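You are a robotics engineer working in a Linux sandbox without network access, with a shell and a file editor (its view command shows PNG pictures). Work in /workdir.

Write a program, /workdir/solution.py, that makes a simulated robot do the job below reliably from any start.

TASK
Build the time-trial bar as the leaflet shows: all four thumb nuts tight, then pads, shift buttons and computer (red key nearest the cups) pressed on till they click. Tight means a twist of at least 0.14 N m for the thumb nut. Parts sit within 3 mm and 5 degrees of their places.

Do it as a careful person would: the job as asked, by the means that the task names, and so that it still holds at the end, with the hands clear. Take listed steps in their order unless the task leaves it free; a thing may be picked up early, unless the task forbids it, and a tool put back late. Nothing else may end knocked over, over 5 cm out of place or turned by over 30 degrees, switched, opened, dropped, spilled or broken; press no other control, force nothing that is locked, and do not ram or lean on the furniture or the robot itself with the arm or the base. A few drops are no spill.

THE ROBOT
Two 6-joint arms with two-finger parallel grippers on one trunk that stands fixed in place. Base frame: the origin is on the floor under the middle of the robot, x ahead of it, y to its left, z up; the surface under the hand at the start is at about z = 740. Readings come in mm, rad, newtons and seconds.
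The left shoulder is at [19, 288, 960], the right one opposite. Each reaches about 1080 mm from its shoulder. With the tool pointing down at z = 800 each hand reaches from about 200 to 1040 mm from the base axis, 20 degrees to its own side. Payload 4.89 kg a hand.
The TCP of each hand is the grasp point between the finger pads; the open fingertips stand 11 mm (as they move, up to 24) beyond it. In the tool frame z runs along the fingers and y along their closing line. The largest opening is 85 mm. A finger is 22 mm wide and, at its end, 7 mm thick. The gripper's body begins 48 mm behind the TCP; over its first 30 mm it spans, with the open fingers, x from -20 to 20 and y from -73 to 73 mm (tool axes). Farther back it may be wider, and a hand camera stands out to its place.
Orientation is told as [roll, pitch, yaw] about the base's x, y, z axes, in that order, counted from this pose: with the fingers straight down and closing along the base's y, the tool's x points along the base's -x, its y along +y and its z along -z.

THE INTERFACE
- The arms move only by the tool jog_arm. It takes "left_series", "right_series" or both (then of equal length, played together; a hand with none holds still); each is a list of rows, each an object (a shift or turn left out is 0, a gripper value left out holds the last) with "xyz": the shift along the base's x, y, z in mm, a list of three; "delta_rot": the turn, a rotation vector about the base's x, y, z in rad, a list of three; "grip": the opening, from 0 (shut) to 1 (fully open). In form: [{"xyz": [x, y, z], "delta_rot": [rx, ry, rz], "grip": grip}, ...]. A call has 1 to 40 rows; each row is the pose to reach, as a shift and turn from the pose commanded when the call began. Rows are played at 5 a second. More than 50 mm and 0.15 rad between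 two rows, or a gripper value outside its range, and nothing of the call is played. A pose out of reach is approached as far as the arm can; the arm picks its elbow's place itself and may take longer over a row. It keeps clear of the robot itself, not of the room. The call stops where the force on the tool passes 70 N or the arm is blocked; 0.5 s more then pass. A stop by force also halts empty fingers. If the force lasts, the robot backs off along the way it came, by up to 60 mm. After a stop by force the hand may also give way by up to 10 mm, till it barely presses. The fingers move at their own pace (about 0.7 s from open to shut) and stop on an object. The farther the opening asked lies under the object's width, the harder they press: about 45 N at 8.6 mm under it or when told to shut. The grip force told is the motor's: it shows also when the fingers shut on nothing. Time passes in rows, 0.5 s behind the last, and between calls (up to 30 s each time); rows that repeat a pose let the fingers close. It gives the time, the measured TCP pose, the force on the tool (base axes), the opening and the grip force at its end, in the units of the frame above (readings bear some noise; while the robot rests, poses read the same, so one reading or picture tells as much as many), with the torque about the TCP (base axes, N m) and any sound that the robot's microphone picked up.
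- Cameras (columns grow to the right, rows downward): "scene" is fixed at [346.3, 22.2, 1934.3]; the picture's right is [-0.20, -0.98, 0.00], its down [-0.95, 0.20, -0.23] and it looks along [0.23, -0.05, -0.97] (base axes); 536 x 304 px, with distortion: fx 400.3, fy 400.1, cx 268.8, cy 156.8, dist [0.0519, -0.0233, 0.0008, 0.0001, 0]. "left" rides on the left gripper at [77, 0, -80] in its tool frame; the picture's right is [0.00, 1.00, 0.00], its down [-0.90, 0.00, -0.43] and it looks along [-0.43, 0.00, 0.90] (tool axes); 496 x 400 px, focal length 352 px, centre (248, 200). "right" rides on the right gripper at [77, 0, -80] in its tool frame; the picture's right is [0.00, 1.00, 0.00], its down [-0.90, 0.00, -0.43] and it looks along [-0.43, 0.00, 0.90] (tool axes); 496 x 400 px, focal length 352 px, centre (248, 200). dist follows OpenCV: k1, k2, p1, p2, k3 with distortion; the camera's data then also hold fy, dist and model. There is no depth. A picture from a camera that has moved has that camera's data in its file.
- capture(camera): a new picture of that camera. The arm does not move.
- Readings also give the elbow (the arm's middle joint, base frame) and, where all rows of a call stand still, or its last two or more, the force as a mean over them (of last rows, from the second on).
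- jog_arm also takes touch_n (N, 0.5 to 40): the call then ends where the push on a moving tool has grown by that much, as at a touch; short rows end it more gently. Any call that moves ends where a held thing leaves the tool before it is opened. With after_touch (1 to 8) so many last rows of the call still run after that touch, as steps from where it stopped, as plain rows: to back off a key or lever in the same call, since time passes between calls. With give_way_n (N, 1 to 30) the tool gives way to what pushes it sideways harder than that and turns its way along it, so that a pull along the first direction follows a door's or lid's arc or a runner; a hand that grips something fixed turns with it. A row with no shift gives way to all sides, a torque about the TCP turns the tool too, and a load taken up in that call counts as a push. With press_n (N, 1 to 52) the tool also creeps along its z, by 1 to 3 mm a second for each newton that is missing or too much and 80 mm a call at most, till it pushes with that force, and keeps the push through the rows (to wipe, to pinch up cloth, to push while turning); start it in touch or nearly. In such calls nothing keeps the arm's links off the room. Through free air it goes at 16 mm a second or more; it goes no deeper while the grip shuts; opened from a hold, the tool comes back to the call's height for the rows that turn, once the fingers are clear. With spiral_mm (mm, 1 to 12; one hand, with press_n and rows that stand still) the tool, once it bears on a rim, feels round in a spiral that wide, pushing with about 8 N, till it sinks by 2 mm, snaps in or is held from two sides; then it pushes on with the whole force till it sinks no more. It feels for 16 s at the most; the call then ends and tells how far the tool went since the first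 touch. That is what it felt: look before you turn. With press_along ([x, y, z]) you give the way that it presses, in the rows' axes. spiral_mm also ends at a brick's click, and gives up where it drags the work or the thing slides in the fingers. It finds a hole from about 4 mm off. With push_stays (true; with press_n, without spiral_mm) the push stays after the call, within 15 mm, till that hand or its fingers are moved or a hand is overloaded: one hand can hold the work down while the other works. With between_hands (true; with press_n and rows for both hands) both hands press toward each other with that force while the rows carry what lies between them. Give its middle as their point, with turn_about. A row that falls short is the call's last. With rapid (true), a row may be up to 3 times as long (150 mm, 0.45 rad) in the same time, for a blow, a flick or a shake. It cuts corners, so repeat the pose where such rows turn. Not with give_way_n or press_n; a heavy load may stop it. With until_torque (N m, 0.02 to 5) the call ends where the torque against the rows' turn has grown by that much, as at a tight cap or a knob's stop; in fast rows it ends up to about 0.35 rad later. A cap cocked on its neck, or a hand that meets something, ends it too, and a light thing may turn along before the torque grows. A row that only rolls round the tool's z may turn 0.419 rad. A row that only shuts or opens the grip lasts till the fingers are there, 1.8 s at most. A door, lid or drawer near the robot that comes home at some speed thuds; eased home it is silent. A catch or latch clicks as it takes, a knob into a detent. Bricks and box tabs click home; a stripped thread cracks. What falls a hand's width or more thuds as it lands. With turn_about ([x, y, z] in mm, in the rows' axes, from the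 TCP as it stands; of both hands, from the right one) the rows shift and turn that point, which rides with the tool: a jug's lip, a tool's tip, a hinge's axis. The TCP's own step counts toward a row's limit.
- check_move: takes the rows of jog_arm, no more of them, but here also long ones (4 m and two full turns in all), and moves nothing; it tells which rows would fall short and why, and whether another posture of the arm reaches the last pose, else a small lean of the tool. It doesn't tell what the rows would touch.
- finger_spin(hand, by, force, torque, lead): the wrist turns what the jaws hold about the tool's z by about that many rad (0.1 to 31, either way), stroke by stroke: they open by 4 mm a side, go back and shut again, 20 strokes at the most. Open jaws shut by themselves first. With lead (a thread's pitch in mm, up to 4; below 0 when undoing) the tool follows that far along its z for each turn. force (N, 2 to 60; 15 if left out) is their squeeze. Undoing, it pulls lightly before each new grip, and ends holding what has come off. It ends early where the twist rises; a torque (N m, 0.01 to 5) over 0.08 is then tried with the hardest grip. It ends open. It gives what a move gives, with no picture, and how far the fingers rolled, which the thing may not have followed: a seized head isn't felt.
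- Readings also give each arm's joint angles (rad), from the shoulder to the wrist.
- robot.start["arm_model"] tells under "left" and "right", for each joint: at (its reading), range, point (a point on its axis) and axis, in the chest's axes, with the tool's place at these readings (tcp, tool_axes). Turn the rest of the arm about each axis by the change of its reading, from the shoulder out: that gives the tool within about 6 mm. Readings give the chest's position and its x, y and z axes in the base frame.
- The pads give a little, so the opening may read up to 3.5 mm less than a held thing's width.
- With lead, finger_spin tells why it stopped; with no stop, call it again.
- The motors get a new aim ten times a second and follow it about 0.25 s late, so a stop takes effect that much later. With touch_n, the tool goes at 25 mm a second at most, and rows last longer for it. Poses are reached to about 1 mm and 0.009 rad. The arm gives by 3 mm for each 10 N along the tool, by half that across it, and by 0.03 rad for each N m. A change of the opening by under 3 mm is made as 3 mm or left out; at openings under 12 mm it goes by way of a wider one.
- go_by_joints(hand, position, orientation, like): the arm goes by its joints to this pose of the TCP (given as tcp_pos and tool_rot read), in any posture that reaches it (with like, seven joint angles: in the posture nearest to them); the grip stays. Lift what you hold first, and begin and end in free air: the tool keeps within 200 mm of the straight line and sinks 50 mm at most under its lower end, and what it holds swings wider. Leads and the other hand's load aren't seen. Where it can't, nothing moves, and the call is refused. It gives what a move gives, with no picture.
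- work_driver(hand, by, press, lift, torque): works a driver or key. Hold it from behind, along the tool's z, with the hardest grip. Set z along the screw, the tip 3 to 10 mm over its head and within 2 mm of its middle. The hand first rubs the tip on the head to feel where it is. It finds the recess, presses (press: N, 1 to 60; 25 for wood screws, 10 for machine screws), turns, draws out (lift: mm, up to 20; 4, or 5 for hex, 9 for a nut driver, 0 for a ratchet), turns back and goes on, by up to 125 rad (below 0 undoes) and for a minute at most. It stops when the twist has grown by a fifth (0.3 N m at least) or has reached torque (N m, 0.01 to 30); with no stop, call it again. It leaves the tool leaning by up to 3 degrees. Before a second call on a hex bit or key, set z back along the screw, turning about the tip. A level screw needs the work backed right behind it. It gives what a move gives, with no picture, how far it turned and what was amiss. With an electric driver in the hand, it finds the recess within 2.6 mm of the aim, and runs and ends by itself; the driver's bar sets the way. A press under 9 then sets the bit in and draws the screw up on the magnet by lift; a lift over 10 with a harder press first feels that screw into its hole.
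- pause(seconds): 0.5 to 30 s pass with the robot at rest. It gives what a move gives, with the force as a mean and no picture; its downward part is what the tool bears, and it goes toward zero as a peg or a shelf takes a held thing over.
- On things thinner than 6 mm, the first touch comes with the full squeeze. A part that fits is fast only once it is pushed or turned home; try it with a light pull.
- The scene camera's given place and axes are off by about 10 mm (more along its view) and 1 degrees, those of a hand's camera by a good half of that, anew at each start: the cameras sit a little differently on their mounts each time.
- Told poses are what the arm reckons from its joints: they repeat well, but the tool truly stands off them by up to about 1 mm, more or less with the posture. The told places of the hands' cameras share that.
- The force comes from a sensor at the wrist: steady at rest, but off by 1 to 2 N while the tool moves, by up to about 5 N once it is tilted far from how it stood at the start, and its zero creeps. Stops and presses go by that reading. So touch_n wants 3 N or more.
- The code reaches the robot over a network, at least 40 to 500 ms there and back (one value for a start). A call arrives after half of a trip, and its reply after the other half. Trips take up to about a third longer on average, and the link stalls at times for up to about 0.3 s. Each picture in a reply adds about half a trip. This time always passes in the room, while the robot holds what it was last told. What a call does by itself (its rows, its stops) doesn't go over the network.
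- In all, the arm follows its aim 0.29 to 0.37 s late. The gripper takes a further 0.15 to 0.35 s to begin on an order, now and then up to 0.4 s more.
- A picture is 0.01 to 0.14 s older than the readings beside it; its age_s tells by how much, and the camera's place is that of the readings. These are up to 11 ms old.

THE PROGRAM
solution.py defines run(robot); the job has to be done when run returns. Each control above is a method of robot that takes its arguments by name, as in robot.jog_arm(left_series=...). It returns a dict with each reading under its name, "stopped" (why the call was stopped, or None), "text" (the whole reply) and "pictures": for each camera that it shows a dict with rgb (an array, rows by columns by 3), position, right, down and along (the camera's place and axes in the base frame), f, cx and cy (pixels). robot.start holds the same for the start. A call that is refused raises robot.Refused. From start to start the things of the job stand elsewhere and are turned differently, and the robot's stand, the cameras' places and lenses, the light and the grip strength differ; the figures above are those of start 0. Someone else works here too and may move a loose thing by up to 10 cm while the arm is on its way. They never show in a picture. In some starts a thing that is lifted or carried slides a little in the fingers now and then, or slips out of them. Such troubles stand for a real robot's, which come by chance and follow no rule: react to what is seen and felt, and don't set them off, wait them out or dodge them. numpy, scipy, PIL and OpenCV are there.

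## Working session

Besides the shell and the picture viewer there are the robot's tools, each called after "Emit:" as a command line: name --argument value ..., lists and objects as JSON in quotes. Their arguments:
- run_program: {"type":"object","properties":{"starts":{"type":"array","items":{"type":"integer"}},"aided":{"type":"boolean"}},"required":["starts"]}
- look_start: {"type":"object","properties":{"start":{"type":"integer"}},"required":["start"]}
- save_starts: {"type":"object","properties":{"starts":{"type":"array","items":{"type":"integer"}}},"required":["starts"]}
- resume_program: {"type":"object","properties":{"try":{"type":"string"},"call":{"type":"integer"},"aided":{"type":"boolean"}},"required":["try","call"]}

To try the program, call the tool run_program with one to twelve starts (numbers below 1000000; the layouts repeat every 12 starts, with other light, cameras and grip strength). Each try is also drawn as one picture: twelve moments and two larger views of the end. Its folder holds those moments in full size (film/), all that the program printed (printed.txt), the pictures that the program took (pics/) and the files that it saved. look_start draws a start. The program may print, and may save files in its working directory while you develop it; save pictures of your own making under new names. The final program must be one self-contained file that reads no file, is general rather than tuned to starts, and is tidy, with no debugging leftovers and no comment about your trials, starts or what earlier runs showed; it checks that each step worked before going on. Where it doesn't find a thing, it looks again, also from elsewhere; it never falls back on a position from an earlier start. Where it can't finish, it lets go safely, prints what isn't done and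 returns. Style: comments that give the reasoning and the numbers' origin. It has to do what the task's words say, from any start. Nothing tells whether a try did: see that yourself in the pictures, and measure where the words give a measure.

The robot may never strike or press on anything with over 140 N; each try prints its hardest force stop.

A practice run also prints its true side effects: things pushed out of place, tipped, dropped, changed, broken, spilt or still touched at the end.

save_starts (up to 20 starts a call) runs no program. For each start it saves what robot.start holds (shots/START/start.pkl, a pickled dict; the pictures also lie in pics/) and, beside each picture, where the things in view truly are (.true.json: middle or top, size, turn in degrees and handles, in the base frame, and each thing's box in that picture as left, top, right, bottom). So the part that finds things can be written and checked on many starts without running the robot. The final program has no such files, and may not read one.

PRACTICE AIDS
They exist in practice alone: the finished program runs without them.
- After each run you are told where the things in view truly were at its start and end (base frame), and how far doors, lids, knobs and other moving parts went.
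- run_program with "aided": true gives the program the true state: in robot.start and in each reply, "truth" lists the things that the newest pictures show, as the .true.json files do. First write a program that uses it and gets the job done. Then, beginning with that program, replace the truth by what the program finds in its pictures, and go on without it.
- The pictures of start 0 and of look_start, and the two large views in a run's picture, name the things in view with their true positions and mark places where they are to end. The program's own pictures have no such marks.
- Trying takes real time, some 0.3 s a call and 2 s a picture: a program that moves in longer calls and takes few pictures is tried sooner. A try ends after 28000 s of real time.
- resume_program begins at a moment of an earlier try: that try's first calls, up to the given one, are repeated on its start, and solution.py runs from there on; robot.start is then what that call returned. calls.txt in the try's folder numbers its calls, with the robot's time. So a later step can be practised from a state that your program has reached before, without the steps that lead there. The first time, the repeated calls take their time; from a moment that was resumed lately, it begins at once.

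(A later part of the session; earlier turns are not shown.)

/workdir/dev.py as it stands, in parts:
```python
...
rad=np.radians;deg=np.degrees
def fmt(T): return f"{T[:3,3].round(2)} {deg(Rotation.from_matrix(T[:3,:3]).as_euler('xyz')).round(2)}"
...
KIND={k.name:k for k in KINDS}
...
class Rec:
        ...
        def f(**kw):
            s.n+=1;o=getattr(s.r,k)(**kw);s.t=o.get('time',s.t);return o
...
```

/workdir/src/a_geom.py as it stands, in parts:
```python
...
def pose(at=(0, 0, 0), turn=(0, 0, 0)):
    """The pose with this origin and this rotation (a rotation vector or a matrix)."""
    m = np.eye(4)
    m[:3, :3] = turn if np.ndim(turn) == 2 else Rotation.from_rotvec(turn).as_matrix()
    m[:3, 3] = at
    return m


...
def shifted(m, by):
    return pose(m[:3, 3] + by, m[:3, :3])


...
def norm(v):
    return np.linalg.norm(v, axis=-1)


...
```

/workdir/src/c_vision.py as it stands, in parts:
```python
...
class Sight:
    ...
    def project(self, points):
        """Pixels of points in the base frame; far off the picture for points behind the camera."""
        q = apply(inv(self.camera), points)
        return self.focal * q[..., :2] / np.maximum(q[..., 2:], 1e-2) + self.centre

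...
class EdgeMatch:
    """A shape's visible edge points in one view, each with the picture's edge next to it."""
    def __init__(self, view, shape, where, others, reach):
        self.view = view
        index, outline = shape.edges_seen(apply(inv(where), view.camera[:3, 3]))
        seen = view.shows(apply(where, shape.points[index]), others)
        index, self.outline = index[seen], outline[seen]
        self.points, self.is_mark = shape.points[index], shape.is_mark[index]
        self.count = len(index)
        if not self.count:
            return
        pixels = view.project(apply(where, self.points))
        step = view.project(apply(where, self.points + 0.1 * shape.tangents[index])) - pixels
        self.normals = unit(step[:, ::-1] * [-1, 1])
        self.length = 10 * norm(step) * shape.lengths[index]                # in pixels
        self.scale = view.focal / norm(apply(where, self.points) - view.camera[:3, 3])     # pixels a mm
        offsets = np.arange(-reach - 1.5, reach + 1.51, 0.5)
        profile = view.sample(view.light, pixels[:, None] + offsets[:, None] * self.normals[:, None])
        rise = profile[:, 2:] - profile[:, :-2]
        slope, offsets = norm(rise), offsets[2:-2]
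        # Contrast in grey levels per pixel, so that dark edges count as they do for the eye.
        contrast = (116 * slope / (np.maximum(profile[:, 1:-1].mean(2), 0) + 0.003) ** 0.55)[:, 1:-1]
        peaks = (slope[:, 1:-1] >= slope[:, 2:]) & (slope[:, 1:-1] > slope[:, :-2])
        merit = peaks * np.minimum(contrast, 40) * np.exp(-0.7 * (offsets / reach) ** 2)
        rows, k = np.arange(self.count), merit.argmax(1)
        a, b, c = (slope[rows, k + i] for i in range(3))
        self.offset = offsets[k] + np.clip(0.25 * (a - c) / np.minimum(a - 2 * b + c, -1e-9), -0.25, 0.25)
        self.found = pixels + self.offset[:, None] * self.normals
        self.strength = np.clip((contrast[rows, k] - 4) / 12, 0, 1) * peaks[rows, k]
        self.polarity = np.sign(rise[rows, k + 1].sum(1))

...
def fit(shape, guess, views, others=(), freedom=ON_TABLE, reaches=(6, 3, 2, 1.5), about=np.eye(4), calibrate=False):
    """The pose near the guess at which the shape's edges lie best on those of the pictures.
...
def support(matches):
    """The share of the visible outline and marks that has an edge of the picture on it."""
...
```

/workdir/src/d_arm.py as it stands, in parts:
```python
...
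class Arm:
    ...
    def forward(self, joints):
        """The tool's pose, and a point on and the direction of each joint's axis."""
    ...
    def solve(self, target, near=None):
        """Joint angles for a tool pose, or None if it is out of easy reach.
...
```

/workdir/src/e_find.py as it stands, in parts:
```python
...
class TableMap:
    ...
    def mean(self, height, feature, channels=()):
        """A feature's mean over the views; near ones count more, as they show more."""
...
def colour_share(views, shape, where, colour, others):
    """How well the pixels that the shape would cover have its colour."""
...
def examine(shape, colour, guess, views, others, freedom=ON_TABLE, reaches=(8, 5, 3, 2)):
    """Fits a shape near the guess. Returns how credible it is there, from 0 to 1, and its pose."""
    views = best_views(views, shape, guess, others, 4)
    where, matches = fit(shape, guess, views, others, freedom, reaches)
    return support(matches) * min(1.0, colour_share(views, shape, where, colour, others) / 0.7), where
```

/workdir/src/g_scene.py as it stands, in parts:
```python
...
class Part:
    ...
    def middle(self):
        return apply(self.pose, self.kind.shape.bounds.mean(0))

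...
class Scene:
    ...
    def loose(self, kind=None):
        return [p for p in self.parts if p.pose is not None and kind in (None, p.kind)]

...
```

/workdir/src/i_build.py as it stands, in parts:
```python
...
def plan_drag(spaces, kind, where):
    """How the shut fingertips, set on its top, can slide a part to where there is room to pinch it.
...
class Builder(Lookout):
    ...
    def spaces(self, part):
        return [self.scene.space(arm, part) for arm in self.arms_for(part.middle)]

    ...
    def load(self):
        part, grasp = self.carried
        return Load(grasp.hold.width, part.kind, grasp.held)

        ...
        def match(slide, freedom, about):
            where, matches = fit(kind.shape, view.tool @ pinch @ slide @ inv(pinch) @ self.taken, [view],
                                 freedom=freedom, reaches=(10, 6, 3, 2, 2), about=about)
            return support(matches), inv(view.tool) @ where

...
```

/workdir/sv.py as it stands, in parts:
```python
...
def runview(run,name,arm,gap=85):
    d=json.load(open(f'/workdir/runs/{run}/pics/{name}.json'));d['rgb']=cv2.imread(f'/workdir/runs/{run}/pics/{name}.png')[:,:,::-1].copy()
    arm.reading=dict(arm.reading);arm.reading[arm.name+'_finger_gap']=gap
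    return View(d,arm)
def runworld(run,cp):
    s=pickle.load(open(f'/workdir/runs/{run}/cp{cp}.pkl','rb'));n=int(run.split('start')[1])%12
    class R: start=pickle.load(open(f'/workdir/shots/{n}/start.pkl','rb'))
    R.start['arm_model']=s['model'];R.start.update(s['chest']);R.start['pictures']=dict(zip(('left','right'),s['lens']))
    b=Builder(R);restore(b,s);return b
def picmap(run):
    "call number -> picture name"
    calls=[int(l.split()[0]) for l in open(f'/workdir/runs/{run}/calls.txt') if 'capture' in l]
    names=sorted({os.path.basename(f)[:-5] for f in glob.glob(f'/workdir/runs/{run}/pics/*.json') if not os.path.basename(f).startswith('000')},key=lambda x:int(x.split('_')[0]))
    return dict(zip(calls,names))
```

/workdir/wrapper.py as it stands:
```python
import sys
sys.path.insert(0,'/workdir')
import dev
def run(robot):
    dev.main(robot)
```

```bash
cd /workdir && cat > solution.py <<'E'
def run(robot):
    print([l for l in robot.start['text'].split('\n') if l.startswith('right')])
E
python - <<'E'
import pickle,numpy as np
s=pickle.load(open('/workdir/shots/0/start.pkl','rb'));print(np.round(s['arm_model']['right']['range'],3).tolist(),np.round(s['arm_model']['left']['range'],3).tolist())
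E
grep -h "press" runs/020_*/log.txt | grep snap | awk '{print $4}' | sort -n | uniq -c | paste -s; grep -h "lowered" runs/020_*/log.txt | grep -E "snap|thud|click" | head; for s in 26 28 31 33 34; do grep spin runs/020_start$s/log.txt | awk '{t+=$4} /twist/{printf "%.1f ",t;t=0}'; echo; done
```

```text
[[-2.967, 2.967], [-1.658, 1.955], [0.0, 0.0], [0.035, 2.862], [-1.152, 4.765], [-2.967, 2.967], [-3.054, 3.054]] [[-2.967, 2.967], [-1.658, 1.955], [0.0, 0.0], [0.035, 2.862], [-1.152, 4.765], [-2.967, 2.967], [-3.054, 3.054]]
      1 20	     10 28	      9 36
36.6 37.0 36.6 37.0 
36.6 37.2 36.6 36.8 
36.6 37.0 36.6 36.7 
36.6 37.2 37.0 37.2 
36.8 37.2 36.8 37.4 
```

Emit:
resume_program --try "019_start13" --call 71

```text
start 13: the program ran to its end; ended at 151 s after 0 calls; force stops 0; side effects: none; picture: runs/023_start13/film.png
truly, at the start (base frame, mm): tall red riser middle [868.0, 203.0, 750.0], turned 23.0 degrees; tall red riser middle [512.0, -399.0, 750.0], turned 0.0 degrees; short silver riser middle [640.0, 410.0, 745.0], turned 17.0 degrees; short silver riser middle [846.0, -598.0, 745.0], turned 1.0 degrees; blue bridge middle [798.0, -35.0, 746.0], turned -90.0 degrees; bar extension middle [649.0, 245.0, 782.0], turned -79.0 degrees; bar extension middle [545.0, -273.0, 782.0], turned -93.0 degrees; white arm cup middle [528.0, 375.0, 750.0], turned 33.0 degrees; white arm cup middle [668.0, -387.0, 750.0], turned 120.0 degrees; thumb nut middle [501.0, 106.0, 746.0], turned 19.0 degrees; grey arm pad middle [810.0, 372.0, 750.0], turned -89.0 degrees; orange shift button middle [788.0, 80.0, 752.0], turned 34.0 degrees; thumb nut middle [568.0, 178.0, 746.0], turned -154.0 degrees; thumb nut middle [567.0, -95.0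, 746.0], turned 108.0 degrees; grey arm pad middle [388.0, -80.0, 750.0], turned -123.0 degrees; orange shift button middle [454.0, -206.0, 752.0], turned -155.0 degrees
truly, at the end (base frame, mm): tall red riser middle [868.0, 203.0, 750.0], turned 23.0 degrees; short silver riser middle [640.0, 410.0, 745.0], turned 17.0 degrees; short silver riser middle [846.0, -598.0, 745.0], turned 1.0 degrees; blue bridge middle [798.0, -35.0, 746.0], turned -90.0 degrees; bar extension middle [649.0, 245.0, 782.0], turned -79.0 degrees; bar extension middle [545.0, -273.0, 782.0], turned -93.0 degrees; white arm cup middle [528.0, 375.0, 750.0], turned 33.0 degrees; white arm cup middle [668.0, -387.0, 750.0], turned 120.0 degrees; thumb nut middle [501.0, 106.0, 746.0], turned 19.0 degrees; thumb nut middle [710.0, -138.0, 746.0], turned -64.0 degrees; grey arm pad middle [810.0, 372.0, 750.0], turned -89.0 degrees; orange shift button middle [788.0, 80.0, 752.0], turned 34.0 degrees; thumb nut middle [568.0, 178.0, 746.0], turned -154.0 degrees; thumb nut middle [567.0, -95.0, 746.0], turned 108.0 degrees; grey arm pad middle [388.0, -80.0, 750.0], turned -123.0 degrees; time-trial bar leaflet middle [988.0, -82.0, 873.0], turned -89.0 degrees
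['right_tcp_pos: [737.5, -138.3, 821.3]', 'right_tool_rot: [0.003, 0.773, 0.005]', 'right_force: [-0.8, -0.3, -0.2]', 'right_ft_torque: [0.07, -0.08, -0.08]', 'right_finger_gap: 0.0', 'right_grip_force: 36.7', 'right_joint angles: [0.171, 1.421, 0.0, 0.049, 0.702, 1.452, 0.119]', 'right_elbow: [473.0, -341.8, 1024.1]', 'right hand out of reach, approached as far as the arm can: row 4 (row 4: joint 3 at its end (1 is at the shoulder); short by 11.0 mm and 0.0 rad)', "right joints allow a turn about the tool's z of: [2.793, -3.142]"]
```

```bash
cd /workdir && cp wrapper.py solution.py && cat > t40.py <<'E'
from sv import *
b=runworld('019_start13',62);a=b.arms[1]
over=pose((696.73+21.65,-123.98-12.5,780.15),Rotation.from_euler('xyz',rad([180,-45,180])).as_matrix())
print(a.zero,a.forward(np.array([0.171,1.421,0.049,0.702,1.452,0.119]))[0][:3,3])
j=None
for d in (0,25,40,55,70,110):
    t=over@pose((0,0,-d));print(d,t[:3,3],a.solve(t),j if j is None else a.solve(t,j));j=a.solve(t) if j is None else j
for d in (25,): print(a.solve(shifted(over,(0,0,d))))
p=min(b.scene.loose(KIND['thumb nut']),key=lambda p:norm(p.middle[:2]-(687,-124)));pl=plan_drag(b.spaces(p),p.kind,p.pose);print(fmt(pl[1]),fmt(pl[2]),pl[3:])
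E
python t40.py
```

```text
[0.05 0.16 1.48 1.64 1.57 0.05] [ 737.   -138.3   820.44]
0 [ 718.38 -136.48  780.15] [0.18 1.28 0.44 0.94 1.45 0.13] None
25 [ 736.06 -136.48  797.83] None None
40 [ 746.66 -136.48  808.43] None None
55 [ 757.27 -136.48  819.04] None None
70 [ 767.88 -136.48  829.65] None None
110 [ 796.16 -136.48  857.93] None None
[0.18 1.27 0.41 0.9  1.45 0.13]
[ 714.4  -123.98  797.83] [180. -45. 180.] [ 696.73 -123.98  780.15] [180. -45. 180.] (array([ 21.65, -12.5 ,  -0.  ]), array([ 0.,  0., 25.]))
```

```bash
cd /workdir && cat > t41.py <<'E'
from sv import *
import re
def cps(run): return sorted(int(f.split('cp')[-1][:-4]) for f in glob.glob(f'runs/{run}/cp*.pkl'))
def grain(v):
    L=v.light;d=norm(L[:,2:]-L[:,:-2])/2;return np.median(116*d/(L[:,1:-1].mean(2)+.003)**.55)
def cases(run,kindname):
    pm=picmap(run);C=cps(run)
    for l in open(f'runs/{run}/log.txt'):
        m=re.match(r'\[(\d+) \d+s\]\s+(inspect|confirm) '+kindname+r' ([\d.]+)',l)
        if m and int(m[1])>C[0]:
            c=int(m[1]);b=runworld(run,max(x for x in C if x<c));n=pm[c];arm=b.arms[n.endswith('right')];v=runview(run,n,arm)
            b0=runworld(run,C[0]);ps=b.scene.loose(KIND[kindname])+b0.scene.loose(KIND[kindname])
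            p=min(ps,key=lambda p:norm(v.project(p.middle)-(248,235)))
            yield c,float(m[3]),v,p,b
if __name__=='__main__':
  for run in ('020_start31','020_start28','020_start26','020_start33','020_start34','019_start13','019_start16'):
    for c,bel,v,p,b in cases(run,'pad'):
        w,ms=fit(p.kind.shape,p.pose,[v],reaches=(8,5,3,2));m=ms[0]
        m2=EdgeMatch(v,p.kind.shape,w@pose((110,25,0),(0,0,.3)),[],2)
        print(run,c,bel,'now',round(examine(p.kind.shape,'dark',p.pose,[v],[])[0],2),'sup',round(support(ms),2),'col',round(colour_share([v],p.kind.shape,w,'dark',[]),2),'grain',round(grain(v),2),'table',np.median(v.rgb[200:]),'C',np.percentile(m.contrast[m.outline],(10,30,50,80)).round(1),'null',m2.count and np.percentile(m2.contrast,(50,80,95)).round(1))
E
sed -i 's/^        self.polarity = np.sign(rise\[rows, k + 1\].sum(1))/&;self.contrast=contrast[rows,k]/' src/c_vision.py; python t41.py
```

```text
020_start31 433 0.48 now 0.48 sup 0.48 col 1.0 grain 0.83 table 68.0 C [ 6.   9.3 11.3 15.4] null [1.9 2.7 3.6]
020_start31 435 0.44 now 0.44 sup 0.44 col 1.0 grain 0.82 table 60.0 C [ 4.9  7.1  9.7 15. ] null [1.9 2.7 3.5]
020_start31 438 0.58 now 0.58 sup 0.58 col 0.99 grain 1.5 table 110.0 C [ 7.4 11.1 13.9 21. ] null [3.5 4.3 5.7]
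020_start31 440 0.66 now 0.72 sup 0.72 col 1.0 grain 1.46 table 86.0 C [ 7.5 12.5 16.3 21.6] null [3.2 4.4 5.8]
020_start31 485 0.41 now 0.41 sup 0.41 col 0.99 grain 0.81 table 57.0 C [ 4.6  7.   9.2 14.2] null [2.  2.6 3. ]
020_start31 487 0.4 now 0.39 sup 0.39 col 0.97 grain 0.83 table 74.0 C [ 3.2  6.4  9.4 20. ] null [2.  2.6 3.3]
020_start28 69 0.7 now 0.71 sup 0.71 col 0.94 grain 1.16 table 135.0 C [ 9.9 13.4 17.7 23.5] null [ 2.9  5.5 11.2]
020_start28 385 0.59 now 0.59 sup 0.59 col 0.97 grain 1.06 table 115.0 C [ 7.4 11.3 15.6 26. ] null [2.3 2.9 3.6]
020_start28 387 0.58 now 0.44 sup 0.44 col 0.99 grain 1.07 table 111.0 C [ 6.2 12.1 19.7 28.4] null [2.3 3.1 3.9]
020_start28 428 0.57 now 0.41 sup 0.41 col 0.95 grain 1.07 table 94.0 C [ 1.2  3.8  9.3 19.3] null [2.7 3.9 7.1]
020_start28 430 0.67 now 0.58 sup 0.58 col 0.89 grain 1.44 table 121.0 C [ 2.4  5.4 15.2 27.5] null [ 5.2 12.6 28.8]
020_start28 441 0.56 now 0.02 sup 0.08 col 0.18 grain 1.22 table 119.0 C [0.7 1.7 2.6 5. ] null 0
020_start28 443 0.66 now 0.09 sup 0.33 col 0.19 grain 1.18 table 132.0 C [ 0.8  1.4  2.2 50.8] null 0Traceback (most recent call last):
  File "/workdir/t41.py", line 18, in <module>
    w,ms=fit(p.kind.shape,p.pose,[v],reaches=(8,5,3,2));m=ms[0]
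                                                          ~~^^^
IndexError: list index out of range
```

```bash
cd /workdir && wc -l src/*.py dev.py && cat src/a_geom.py src/b_models.py
```

```text
   244 src/a_geom.py
   196 src/b_models.py
   211 src/c_vision.py
   158 src/d_arm.py
   180 src/e_find.py
   181 src/f_plan.py
   130 src/g_scene.py
   188 src/h_look.py
   497 src/i_build.py
    76 dev.py
  2061 total
import dataclasses
import functools
import itertools
from typing import NamedTuple

import cv2
import numpy as np
from scipy import ndimage
from scipy.spatial import ConvexHull
from scipy.spatial.transform import Rotation


# ---------------------------------------------------------------------------------------------
# Poses: 4 x 4 matrices, mm and rad
# ---------------------------------------------------------------------------------------------

def pose(at=(0, 0, 0), turn=(0, 0, 0)):
    """The pose with this origin and this rotation (a rotation vector or a matrix)."""
    m = np.eye(4)
    m[:3, :3] = turn if np.ndim(turn) == 2 else Rotation.from_rotvec(turn).as_matrix()
    m[:3, 3] = at
    return m


def flat(x, y, z, yaw=0.0):
    return pose((x, y, z), (0, 0, yaw))


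def inv(m):
    return pose(-m[:3, :3].T @ m[:3, 3], m[:3, :3].T)


def squared(m):
    """The pose with its axes made square again; rounding errors grow fast in repeated products."""
    return pose(m[:3, 3], Rotation.from_matrix(m[:3, :3]).as_matrix())


def apply(m, points):
    return np.asarray(points, float) @ m[:3, :3].T + m[:3, 3]


def shifted(m, by):
    return pose(m[:3, 3] + by, m[:3, :3])


def at_height(m, z):
    return pose((*m[:2, 3], z), m[:3, :3])


def turn_between(a, b):
    """The rotation vector, in the parent's axes, that takes pose a's axes to b's."""
    return Rotation.from_matrix(b[:3, :3] @ a[:3, :3].T).as_rotvec()


def gap_between(a, b):
    """Distance and angle between two poses."""
    return norm(b[:3, 3] - a[:3, 3]), norm(turn_between(a, b))


def blend(a, b, s):
    return pose(a[:3, 3] + s * (b[:3, 3] - a[:3, 3]),
                Rotation.from_rotvec(s * turn_between(a, b)).as_matrix() @ a[:3, :3])


def steps(a, b, mm, rad):
    """Poses from just after a to b, at most so far apart."""
    distance, angle = gap_between(a, b)
    n = int(max(distance / mm, angle / rad)) + 1
    return [blend(a, b, (k + 1) / n) for k in range(n)]


def yaw_of(m):
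    return np.arctan2(m[1, 0], m[0, 0])


def tilt_of(m):
    return np.arccos(np.clip(m[2, 2], -1, 1))


def wrap(angle):
    return (angle + np.pi) % (2 * np.pi) - np.pi


def norm(v):
    return np.linalg.norm(v, axis=-1)


def unit(v):
    v = np.asarray(v, float)
    return v / np.maximum(norm(v), 1e-9)[..., None]


def grid(*axes):
    return np.array(list(itertools.product(*axes)), float)


def within(columns, low, high):
    """Indices of the points, given as rows of x, y and z, that lie in a box."""
    x, y, z = columns
    return np.flatnonzero((x > low[0]) & (x < high[0]) & (y > low[1]) & (y < high[1]) & (z > low[2]) & (z < high[2]))


# ---------------------------------------------------------------------------------------------
# Shapes: unions of convex solids. One description serves for seeing and for keeping clear.
# ---------------------------------------------------------------------------------------------

def circle(radius, x=0.0, y=0.0, n=24):
    a = (np.arange(n) + 0.5) * 2 * np.pi / n
    return np.c_[x + radius * np.cos(a), y + radius * np.sin(a)]


def rounded(length, width, radius, x=0.0, y=0.0):
    """Outline of a rectangle with round corners; a stadium where the radius is half the width."""
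    ring = circle(radius)
    return ring + np.sign(ring) * [length / 2 - radius, width / 2 - radius] + [x, y]


def level(outline, z):
    return np.c_[outline, np.full(len(outline), z)]


def prism(outline, z0, z1):
    return np.r_[level(outline, z0), level(outline, z1)]


def box(xs, ys, zs):
    return grid(xs, ys, zs)


def tube(a, b, radius):
    """A round bar between two points of one x-z plane."""
    along = unit(np.subtract(b, a))
    ring = circle(radius) @ np.array([[0, 1, 0], np.cross(along, [0, 1, 0])])
    return np.r_[ring + a, ring + b]


class Solid:
    """The convex hull of some points."""

    def __init__(self, points):
        self.hull = ConvexHull(points)
        self.corners = self.hull.points[self.hull.vertices]
        self.planes = np.unique(self.hull.equations.round(5), axis=0)
        self.low, self.high = self.corners.min(0), self.corners.max(0)

    def edges(self):
        """Each edge's ends and the normals of the two faces that meet there."""
        hull = self.hull
        for i, (triangle, neighbours) in enumerate(zip(hull.simplices, hull.neighbors)):
            for k, j in enumerate(neighbours):
                if j > i and hull.equations[i, :3] @ hull.equations[j, :3] < 0.9999:
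                    yield *hull.points[np.delete(triangle, k)], hull.equations[i, :3], hull.equations[j, :3]

    def distance(self, points):
        """Distance from the solid: negative inside, and never overstated."""
        return (self.planes[:, :3] @ points.T + self.planes[:, 3:]).max(0)

    def hides(self, points, eye, grow):
        """Whether the solid, grown by so many mm, lies between each point and the eye."""
        start = points @ self.planes[:, :3].T + self.planes[:, 3] - grow
        end = self.planes[:, :3] @ eye + self.planes[:, 3] - grow
        with np.errstate(divide="ignore", invalid="ignore"):
            cut = start / (start - end)
        enter = np.where(start > 0, np.where(end > 0, np.inf, cut), 0).max(1)
        return enter < np.where(end > 0, cut, 1).min(1)


class Body:
    """A union of solids."""

    def __init__(self, solids):
        self.solids = [Solid(s) for s in solids]
        self.corners = np.vstack([s.corners for s in self.solids])
        self.bounds = grid(*zip(self.corners.min(0), self.corners.max(0)))

    def inside(self):
        """Some points spread through the body."""
        points = np.random.default_rng(0).uniform(self.bounds[0], self.bounds[-1], (5000, 3))
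        return points[self.distance(points, 1.0) < -1][:40]

    def skin(self, spacing):
        """Points all over the surface, about this far apart."""
        points = [self.corners]
        for triangle in np.vstack([s.hull.points[s.hull.simplices] for s in self.solids]):
            n = int(norm(triangle - np.roll(triangle, 1, 0)).max() / spacing) + 1
            i, j = np.tril_indices(n + 1)
            points.append(np.c_[n - i, i - j, j] / n @ triangle)
        points = np.vstack(points)
        first = np.unique(np.round(points / spacing), axis=0, return_index=True)[1]
        return points[first]

    def distance(self, points, up_to):
        found, columns = np.full(len(points), float(up_to)), points.T.copy()
        for s in self.solids:
            near = within(columns, s.low - up_to, s.high + up_to)
            if len(near):
                found[near] = np.minimum(found[near], s.distance(points[near]))
        return found

    def hides(self, points, eye, grow):
        hidden = np.zeros(len(points), bool)
        rays = unit(points - eye)
        for s in self.solids:
            to_middle = (s.low + s.high) / 2 - eye
            near = ~hidden & (norm(np.cross(rays, to_middle)) < norm(s.high - s.low) / 2 + 2 * abs(grow))
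            if near.any():
                hidden[near] = s.hides(points[near], eye, grow)
        return hidden


class Shape(Body):
    """A body with points along its edges and marks: closed lines on level faces, such as holes."""

    def __init__(self, solids, marks=(), spacing=3.0, painted=None):
        super().__init__(solids)
        self.painted = self.inside if painted is None else painted      # where its colour is looked for
        up = np.array([0.0, 0, 1])
        lines = [(*edge, edge[2] @ edge[3] < 0.87, False) for s in self.solids for edge in s.edges()]
        for mark in marks:
            facing = up if mark[0, 2] > 0 else -up
            lines += [(a, b, facing, facing, True, True) for a, b in zip(mark, np.roll(mark, 1, 0))]
        rows = []
        for a, b, one, other, sharp, is_mark in lines:
            length = norm(b - a)
            n = max(1, round(length / spacing))
            rows += [[*(a + (b - a) * (k + 0.5) / n), *(b - a) / length, *one, *other, sharp, is_mark, length / n]
                     for k in range(n)]
        rows = np.array(rows)
        # An edge whose outside lies in or against a neighbouring solid is no edge of the whole.
        outside = rows[:, :3] + 0.6 * unit(rows[:, 6:9] + rows[:, 9:12])
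        joined = self.distance(outside, 1.0) < 0.05
        for face in (rows[:, 6:9], rows[:, 9:12]):
            joined |= self.distance(rows[:, :3] + 0.3 * face, 1.0) < 0.05
        rows = rows[~joined | (rows[:, 13] > 0)]
        self.points, self.tangents, self.faces = rows[:, :3], rows[:, 3:6], (rows[:, 6:9], rows[:, 9:12])
        self.sharp, self.is_mark, self.lengths = rows[:, 12] > 0, rows[:, 13] > 0, rows[:, 14]

    def edges_seen(self, eye):
        """Indices of the edge points that show from this eye, and which of them are outline."""
        front = [np.einsum("ij,ij->i", eye - self.points, face) > 0 for face in self.faces]
        index = np.flatnonzero((front[0] != front[1]) | (self.sharp & front[0]))
        index = index[~self.hides(self.points[index], eye, -0.15)]
        return index, (front[0] != front[1])[index]


# ---------------------------------------------------------------------------------------------
# The kit. Sizes in mm, measured on the parts. Each part's origin is the middle of its underside
# (between its holes, if it has any); x points forward as the part sits on the bar.
# ---------------------------------------------------------------------------------------------

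TABLE_Z = 740.0
STUD_X, STUD_Y, STUD_TOP = 22.0, 55.0, 144.0    # four M6 studs
LEAFLET_WIDTH = 420.0
PUCK_X, SOCKET_X = 92.0, 172.0                  # the computer's mount; an extension's open tip


def holes(z, ys=(0,)):
    return [level(circle(3.3, x, y, 16), z) for x in (-STUD_X, STUD_X) for y in ys]


def stand_shape():
    wing = [(-27, 66), (-13.5, 75.5), (13.5, 75.5), (24.3, 66), (13.5, 56.7), (-13.5, 56.7)]
    solids = [box((-49.7, 49.7), (-69.7, 69.7), (0, 10)), prism(circle(14.2), 10, 43), prism(circle(20), 43, 74.5),
              [(x, y, z) for x, z in wing for y in (-186, 186)]]
    for side in (-1, 1):
        y = 186 * side
        solids += [prism(rounded(84, 28, 14, 0, STUD_Y * side), 60.3, 80),
                   tube((-30, y, 66), (105, y, 66), 12), tube((105, y, 66), (135, y, 80), 12)]
        for end in (-1, 1):
            solids += [prism(circle(3, STUD_X * end, STUD_Y * side, 16), 80, STUD_TOP),
                       prism(circle(9, 38 * end, 58 * side), 10, 11.5)]
    return Shape(solids, spacing=4.0)


def riser_shape(height):
    return Shape([prism(rounded(84, 28, 14), 0, height)], holes(height) + holes(0))


def bridge_shape():
    lobes = [prism(rounded(84, 28, 14, 0, y), 0, 8) for y in (-STUD_Y, STUD_Y)]
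    return Shape(lobes + [box((-12.7, 12.7), (-STUD_Y, STUD_Y), (0, 8)), box((0, PUCK_X), (-11.8, 11.8), (0, 8)),
                          prism(circle(16, PUCK_X), 0, 8), prism(circle(11, PUCK_X), 8, 12)],
                 holes(8, (-STUD_Y, STUD_Y)) + holes(0, (-STUD_Y, STUD_Y)))


def extension_shape():
    return Shape([prism(rounded(122, 28, 14, 1), 0, 12), tube((50, 0, 11.5), (128, 0, 11.5), 10.7),
                  tube((128, 0, 11.5), (168, 0, 39.3), 10.7), prism(circle(11.5, SOCKET_X), 47, 88)],
                 holes(12) + holes(0) + [level(circle(8.6, SOCKET_X), 88)])


def cup_shape():
    # Pairs of outer and inner (y, z) along the half profile: foot, knee and rim of the wall.
    profile = [[(29.5, 0), (29, 4)], [(39, 7.5), (36.4, 9.6)], [(42, 19.2), (38.9, 19.8)]]
    strips = [[(side * y, z) for side in (-1, 1) for y, z in profile[0]]]
    strips += [[(side * y, z) for y, z in a + b] for side in (-1, 1) for a, b in zip(profile, profile[1:])]
    return Shape([[(x, y, z) for x in (-45, 45) for y, z in strip] for strip in strips], holes(4) + holes(0))


def nut_shape():
    return Shape([prism(circle(10), 0, 12)], [level(circle(3.5, n=16), z) for z in (0, 12)])


def pad_shape():
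    return Shape([np.r_[prism(rounded(88, 54, 3), 1.5, 19), prism(rounded(85, 51, 3), 0, 20.5)]])


def button_shape():
    head = np.r_[prism(circle(11.6), 9, 20), level(circle(9.7), 22)]
    return Shape([prism(circle(7.5), 0, 9), head], [level(circle(6), 22.3)])


def computer_shape():
    def patch(x0, x1, y):
        return level(np.array([(x0, -y), (x1, -y), (x1, y), (x0, y)]), 18.2)
    # Only the red key, at the back, tells which way round it lies.
    return Shape([prism(rounded(68, 46, 7.5), 0, 18)], [patch(-17, 29, 18), patch(-29, -22, 13)],
                 painted=grid((-26.5, -24.5), (-9, -4.5, 0, 4.5, 9), (18,)))


def leaflet_shape():
    """A board that leans back over a base sheet; the origin is the middle of its lower edge."""
    profile = [(0, 0), (0, 2), (152, 266), (155, 264), (200, 0)]
    return Shape([[(x, y, z) for x, z in profile for y in (-LEAFLET_WIDTH / 2, LEAFLET_WIDTH / 2)]], spacing=12.0)


STAND, LEAFLET = stand_shape(), leaflet_shape()


class Hold(NamedTuple):
    """A place to pinch a part, in the part's frame."""
    centre: tuple
    axis: tuple             # the fingers close along it
    width: float
    bite: float             # how far the fingertips reach past the centre
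    seats: bool = False     # whether the part can go onto its seat in this hold


def across(xs, z, width, bite, y=0.0):
    """Holds across a part that runs along x, the best first."""
    return [Hold((x, y, z), (0, 1, 0), width, bite) for x in xs]


def around(x, z, width, bite):
    """Holds on a round part."""
    return [Hold((x, 0, z), (-np.sin(a), np.cos(a), 0), width, bite) for a in np.radians(range(0, 180, 30))]


def seating(holds):
    return [hold._replace(seats=True) for hold in holds]


def cup_holds(xs):
    """A cup is as wide as the open hand, so it is taken by one wall, which leans out by 14.4 degrees."""
    return [Hold((x, side * 39.1, 15), unit((0, side, -0.257)), 3, 4) for x in xs for side in (1, -1)]


@dataclasses.dataclass(eq=False)
class Kind:
    """One sort of part. Seats and heights are in the stand's frame."""
    name: str
    shape: Shape
    colour: str
    symmetry: int               # in how many turns about its z it looks alike
    seats: list
    holds: list
    fastening: str = "stack"
    entry: float = STUD_TOP     # the height of its underside where it meets studs, socket or rim
    proud: float = 3.0          # how far over its seat it may stop, once it is in, under a light push
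    lean: float = 0.25          # rad that the fingers may lean as they seat it

    def __post_init__(self):
        self.skin = self.shape.skin(5.0)
        self.radius = norm(self.shape.corners[:, :2]).max()
        self.hover = max(self.entry, STUD_TOP) + 22

    def alike(self, where):
        return [where @ flat(0, 0, 0, 2 * np.pi * k / self.symmetry) for k in range(self.symmetry)]


def pair(z, x=0.0):
    return [pose((x, STUD_Y, z)), pose((x, -STUD_Y, z))]


ROUND = 12

# In the order of the leaflet's steps. Each seat lies on top of the part before.
KINDS = [
    Kind("red riser", riser_shape(20), "red", 2, pair(80),
         seating(across((0,), 10, 28, 6)) + across((-25, 25), 10, 28, 6)),
    Kind("silver riser", riser_shape(10), "silver", 2, pair(100),
         seating(across((0,), 5, 28, 3)) + across((-25, 25), 5, 28, 3)),
    Kind("bridge", bridge_shape(), "blue", 1, [pose((0, 0, 110))],
         seating(across((30, 45), 4, 23.6, 2.5)) + across((60,), 4, 23.6, 2.5) + around(PUCK_X, 4, 32, 2.5)[:1]
         + [hold for y in (-STUD_Y, STUD_Y) for hold in across((28, -28), 4, 28, 2.5, y)]),
    Kind("extension", extension_shape(), "black", 1, pair(118),
         seating(across((38,), 6, 28, 3.5)) + across((80, 112), 11.5, 21.4, 7) + across((5, -30), 6, 28, 3.5)
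         + around(SOCKET_X, 70, 23, 10), proud=4),
    Kind("cup", cup_shape(), "white", 2, pair(130), seating(cup_holds((0,))) + cup_holds((-28, 28))),
    # A nut drops 4.5 mm onto its stud before the thread takes, and is spun about the tool's axis.
    Kind("thumb nut", nut_shape(), "yellow", ROUND, pair(134, -STUD_X) + pair(134, STUD_X),
         seating(around(0, 7, 20, 3.5)), "screw", proud=8, lean=0),
    Kind("pad", pad_shape(), "dark", 2, pair(134),
         seating(across((0,), 15, 53.6, 4)) + across((-25, 25), 12, 53.6, 6), "click", entry=150, proud=13),
    # The extensions' tips may be out of reach for upright fingers.
    Kind("shift button", button_shape(), "orange", ROUND, pair(197, SOCKET_X),
         seating(around(0, 15, 23.2, 4)), "click", entry=206, proud=6, lean=0.65),
    Kind("computer", computer_shape(), "red", 1, [pose((PUCK_X, 0, 118))],
         seating(across((0,), 11, 46, 5)) + across((-15, 15), 11, 46, 5), "click", entry=122, proud=5)]


# ---------------------------------------------------------------------------------------------
# The hand, in the tool frame
# ---------------------------------------------------------------------------------------------

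FULL_GAP = 85.0
DOWN = np.diag([-1.0, 1, -1])                   # the tool's axes at roll = pitch = yaw = 0
CAMERA_MOUNT = pose((76.9, 0, -80.3), unit([(0, 1, 0), (-0.9028, 0, -0.43), (-0.43, 0, 0.9028)]).T)


def tip_reach(gap):
    """How far the fingertips stand beyond the TCP: they swing on 57.5 mm links, from 11 to 24 mm."""
    return np.sqrt(57.5 ** 2 - (gap / 2 - 5.5) ** 2) - 33


def finger_solids(gap):
    """Pad, back and linkage of both fingers."""
    g, t, s = gap / 2, tip_reach(gap), gap / FULL_GAP
    pieces = [(11, [(g, t), (g + 7, t), (g, t - 38), (g + 7, t - 38)]),
              (8, [(g + 7, t - 5), (g + 11.5, t - 8), (g + 14, t - 38), (g + 7, t - 38)]),
              (19, [(g, t - 38), (g + 14, t - 38), (g + 28, t - 42), (g + 32, t - 50),
                    (65 + 8 * s, -58 - 22 * s), (58 + 8 * s, -70 - 22 * s), (8, -75), (8, -62)])]
    return [[(x, side * y, z) for x in (-half, half) for y, z in outline]
            for side in (-1, 1) for half, outline in pieces]


BODY_SOLIDS = [[(x, y, z) for x in (-16, 16) for y, z in grid((-18, 18), (-47,)).tolist() + [(-43, -80), (43, -80), (-38, -100), (38, -100)]],
               prism(circle(39, n=12), -300, -95),
               [(x, y, z) for y in (-16, 16) for x, z in ((86, -78), (98, -103), (70, -115), (58, -92), (36, -125), (36, -112))]]
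```

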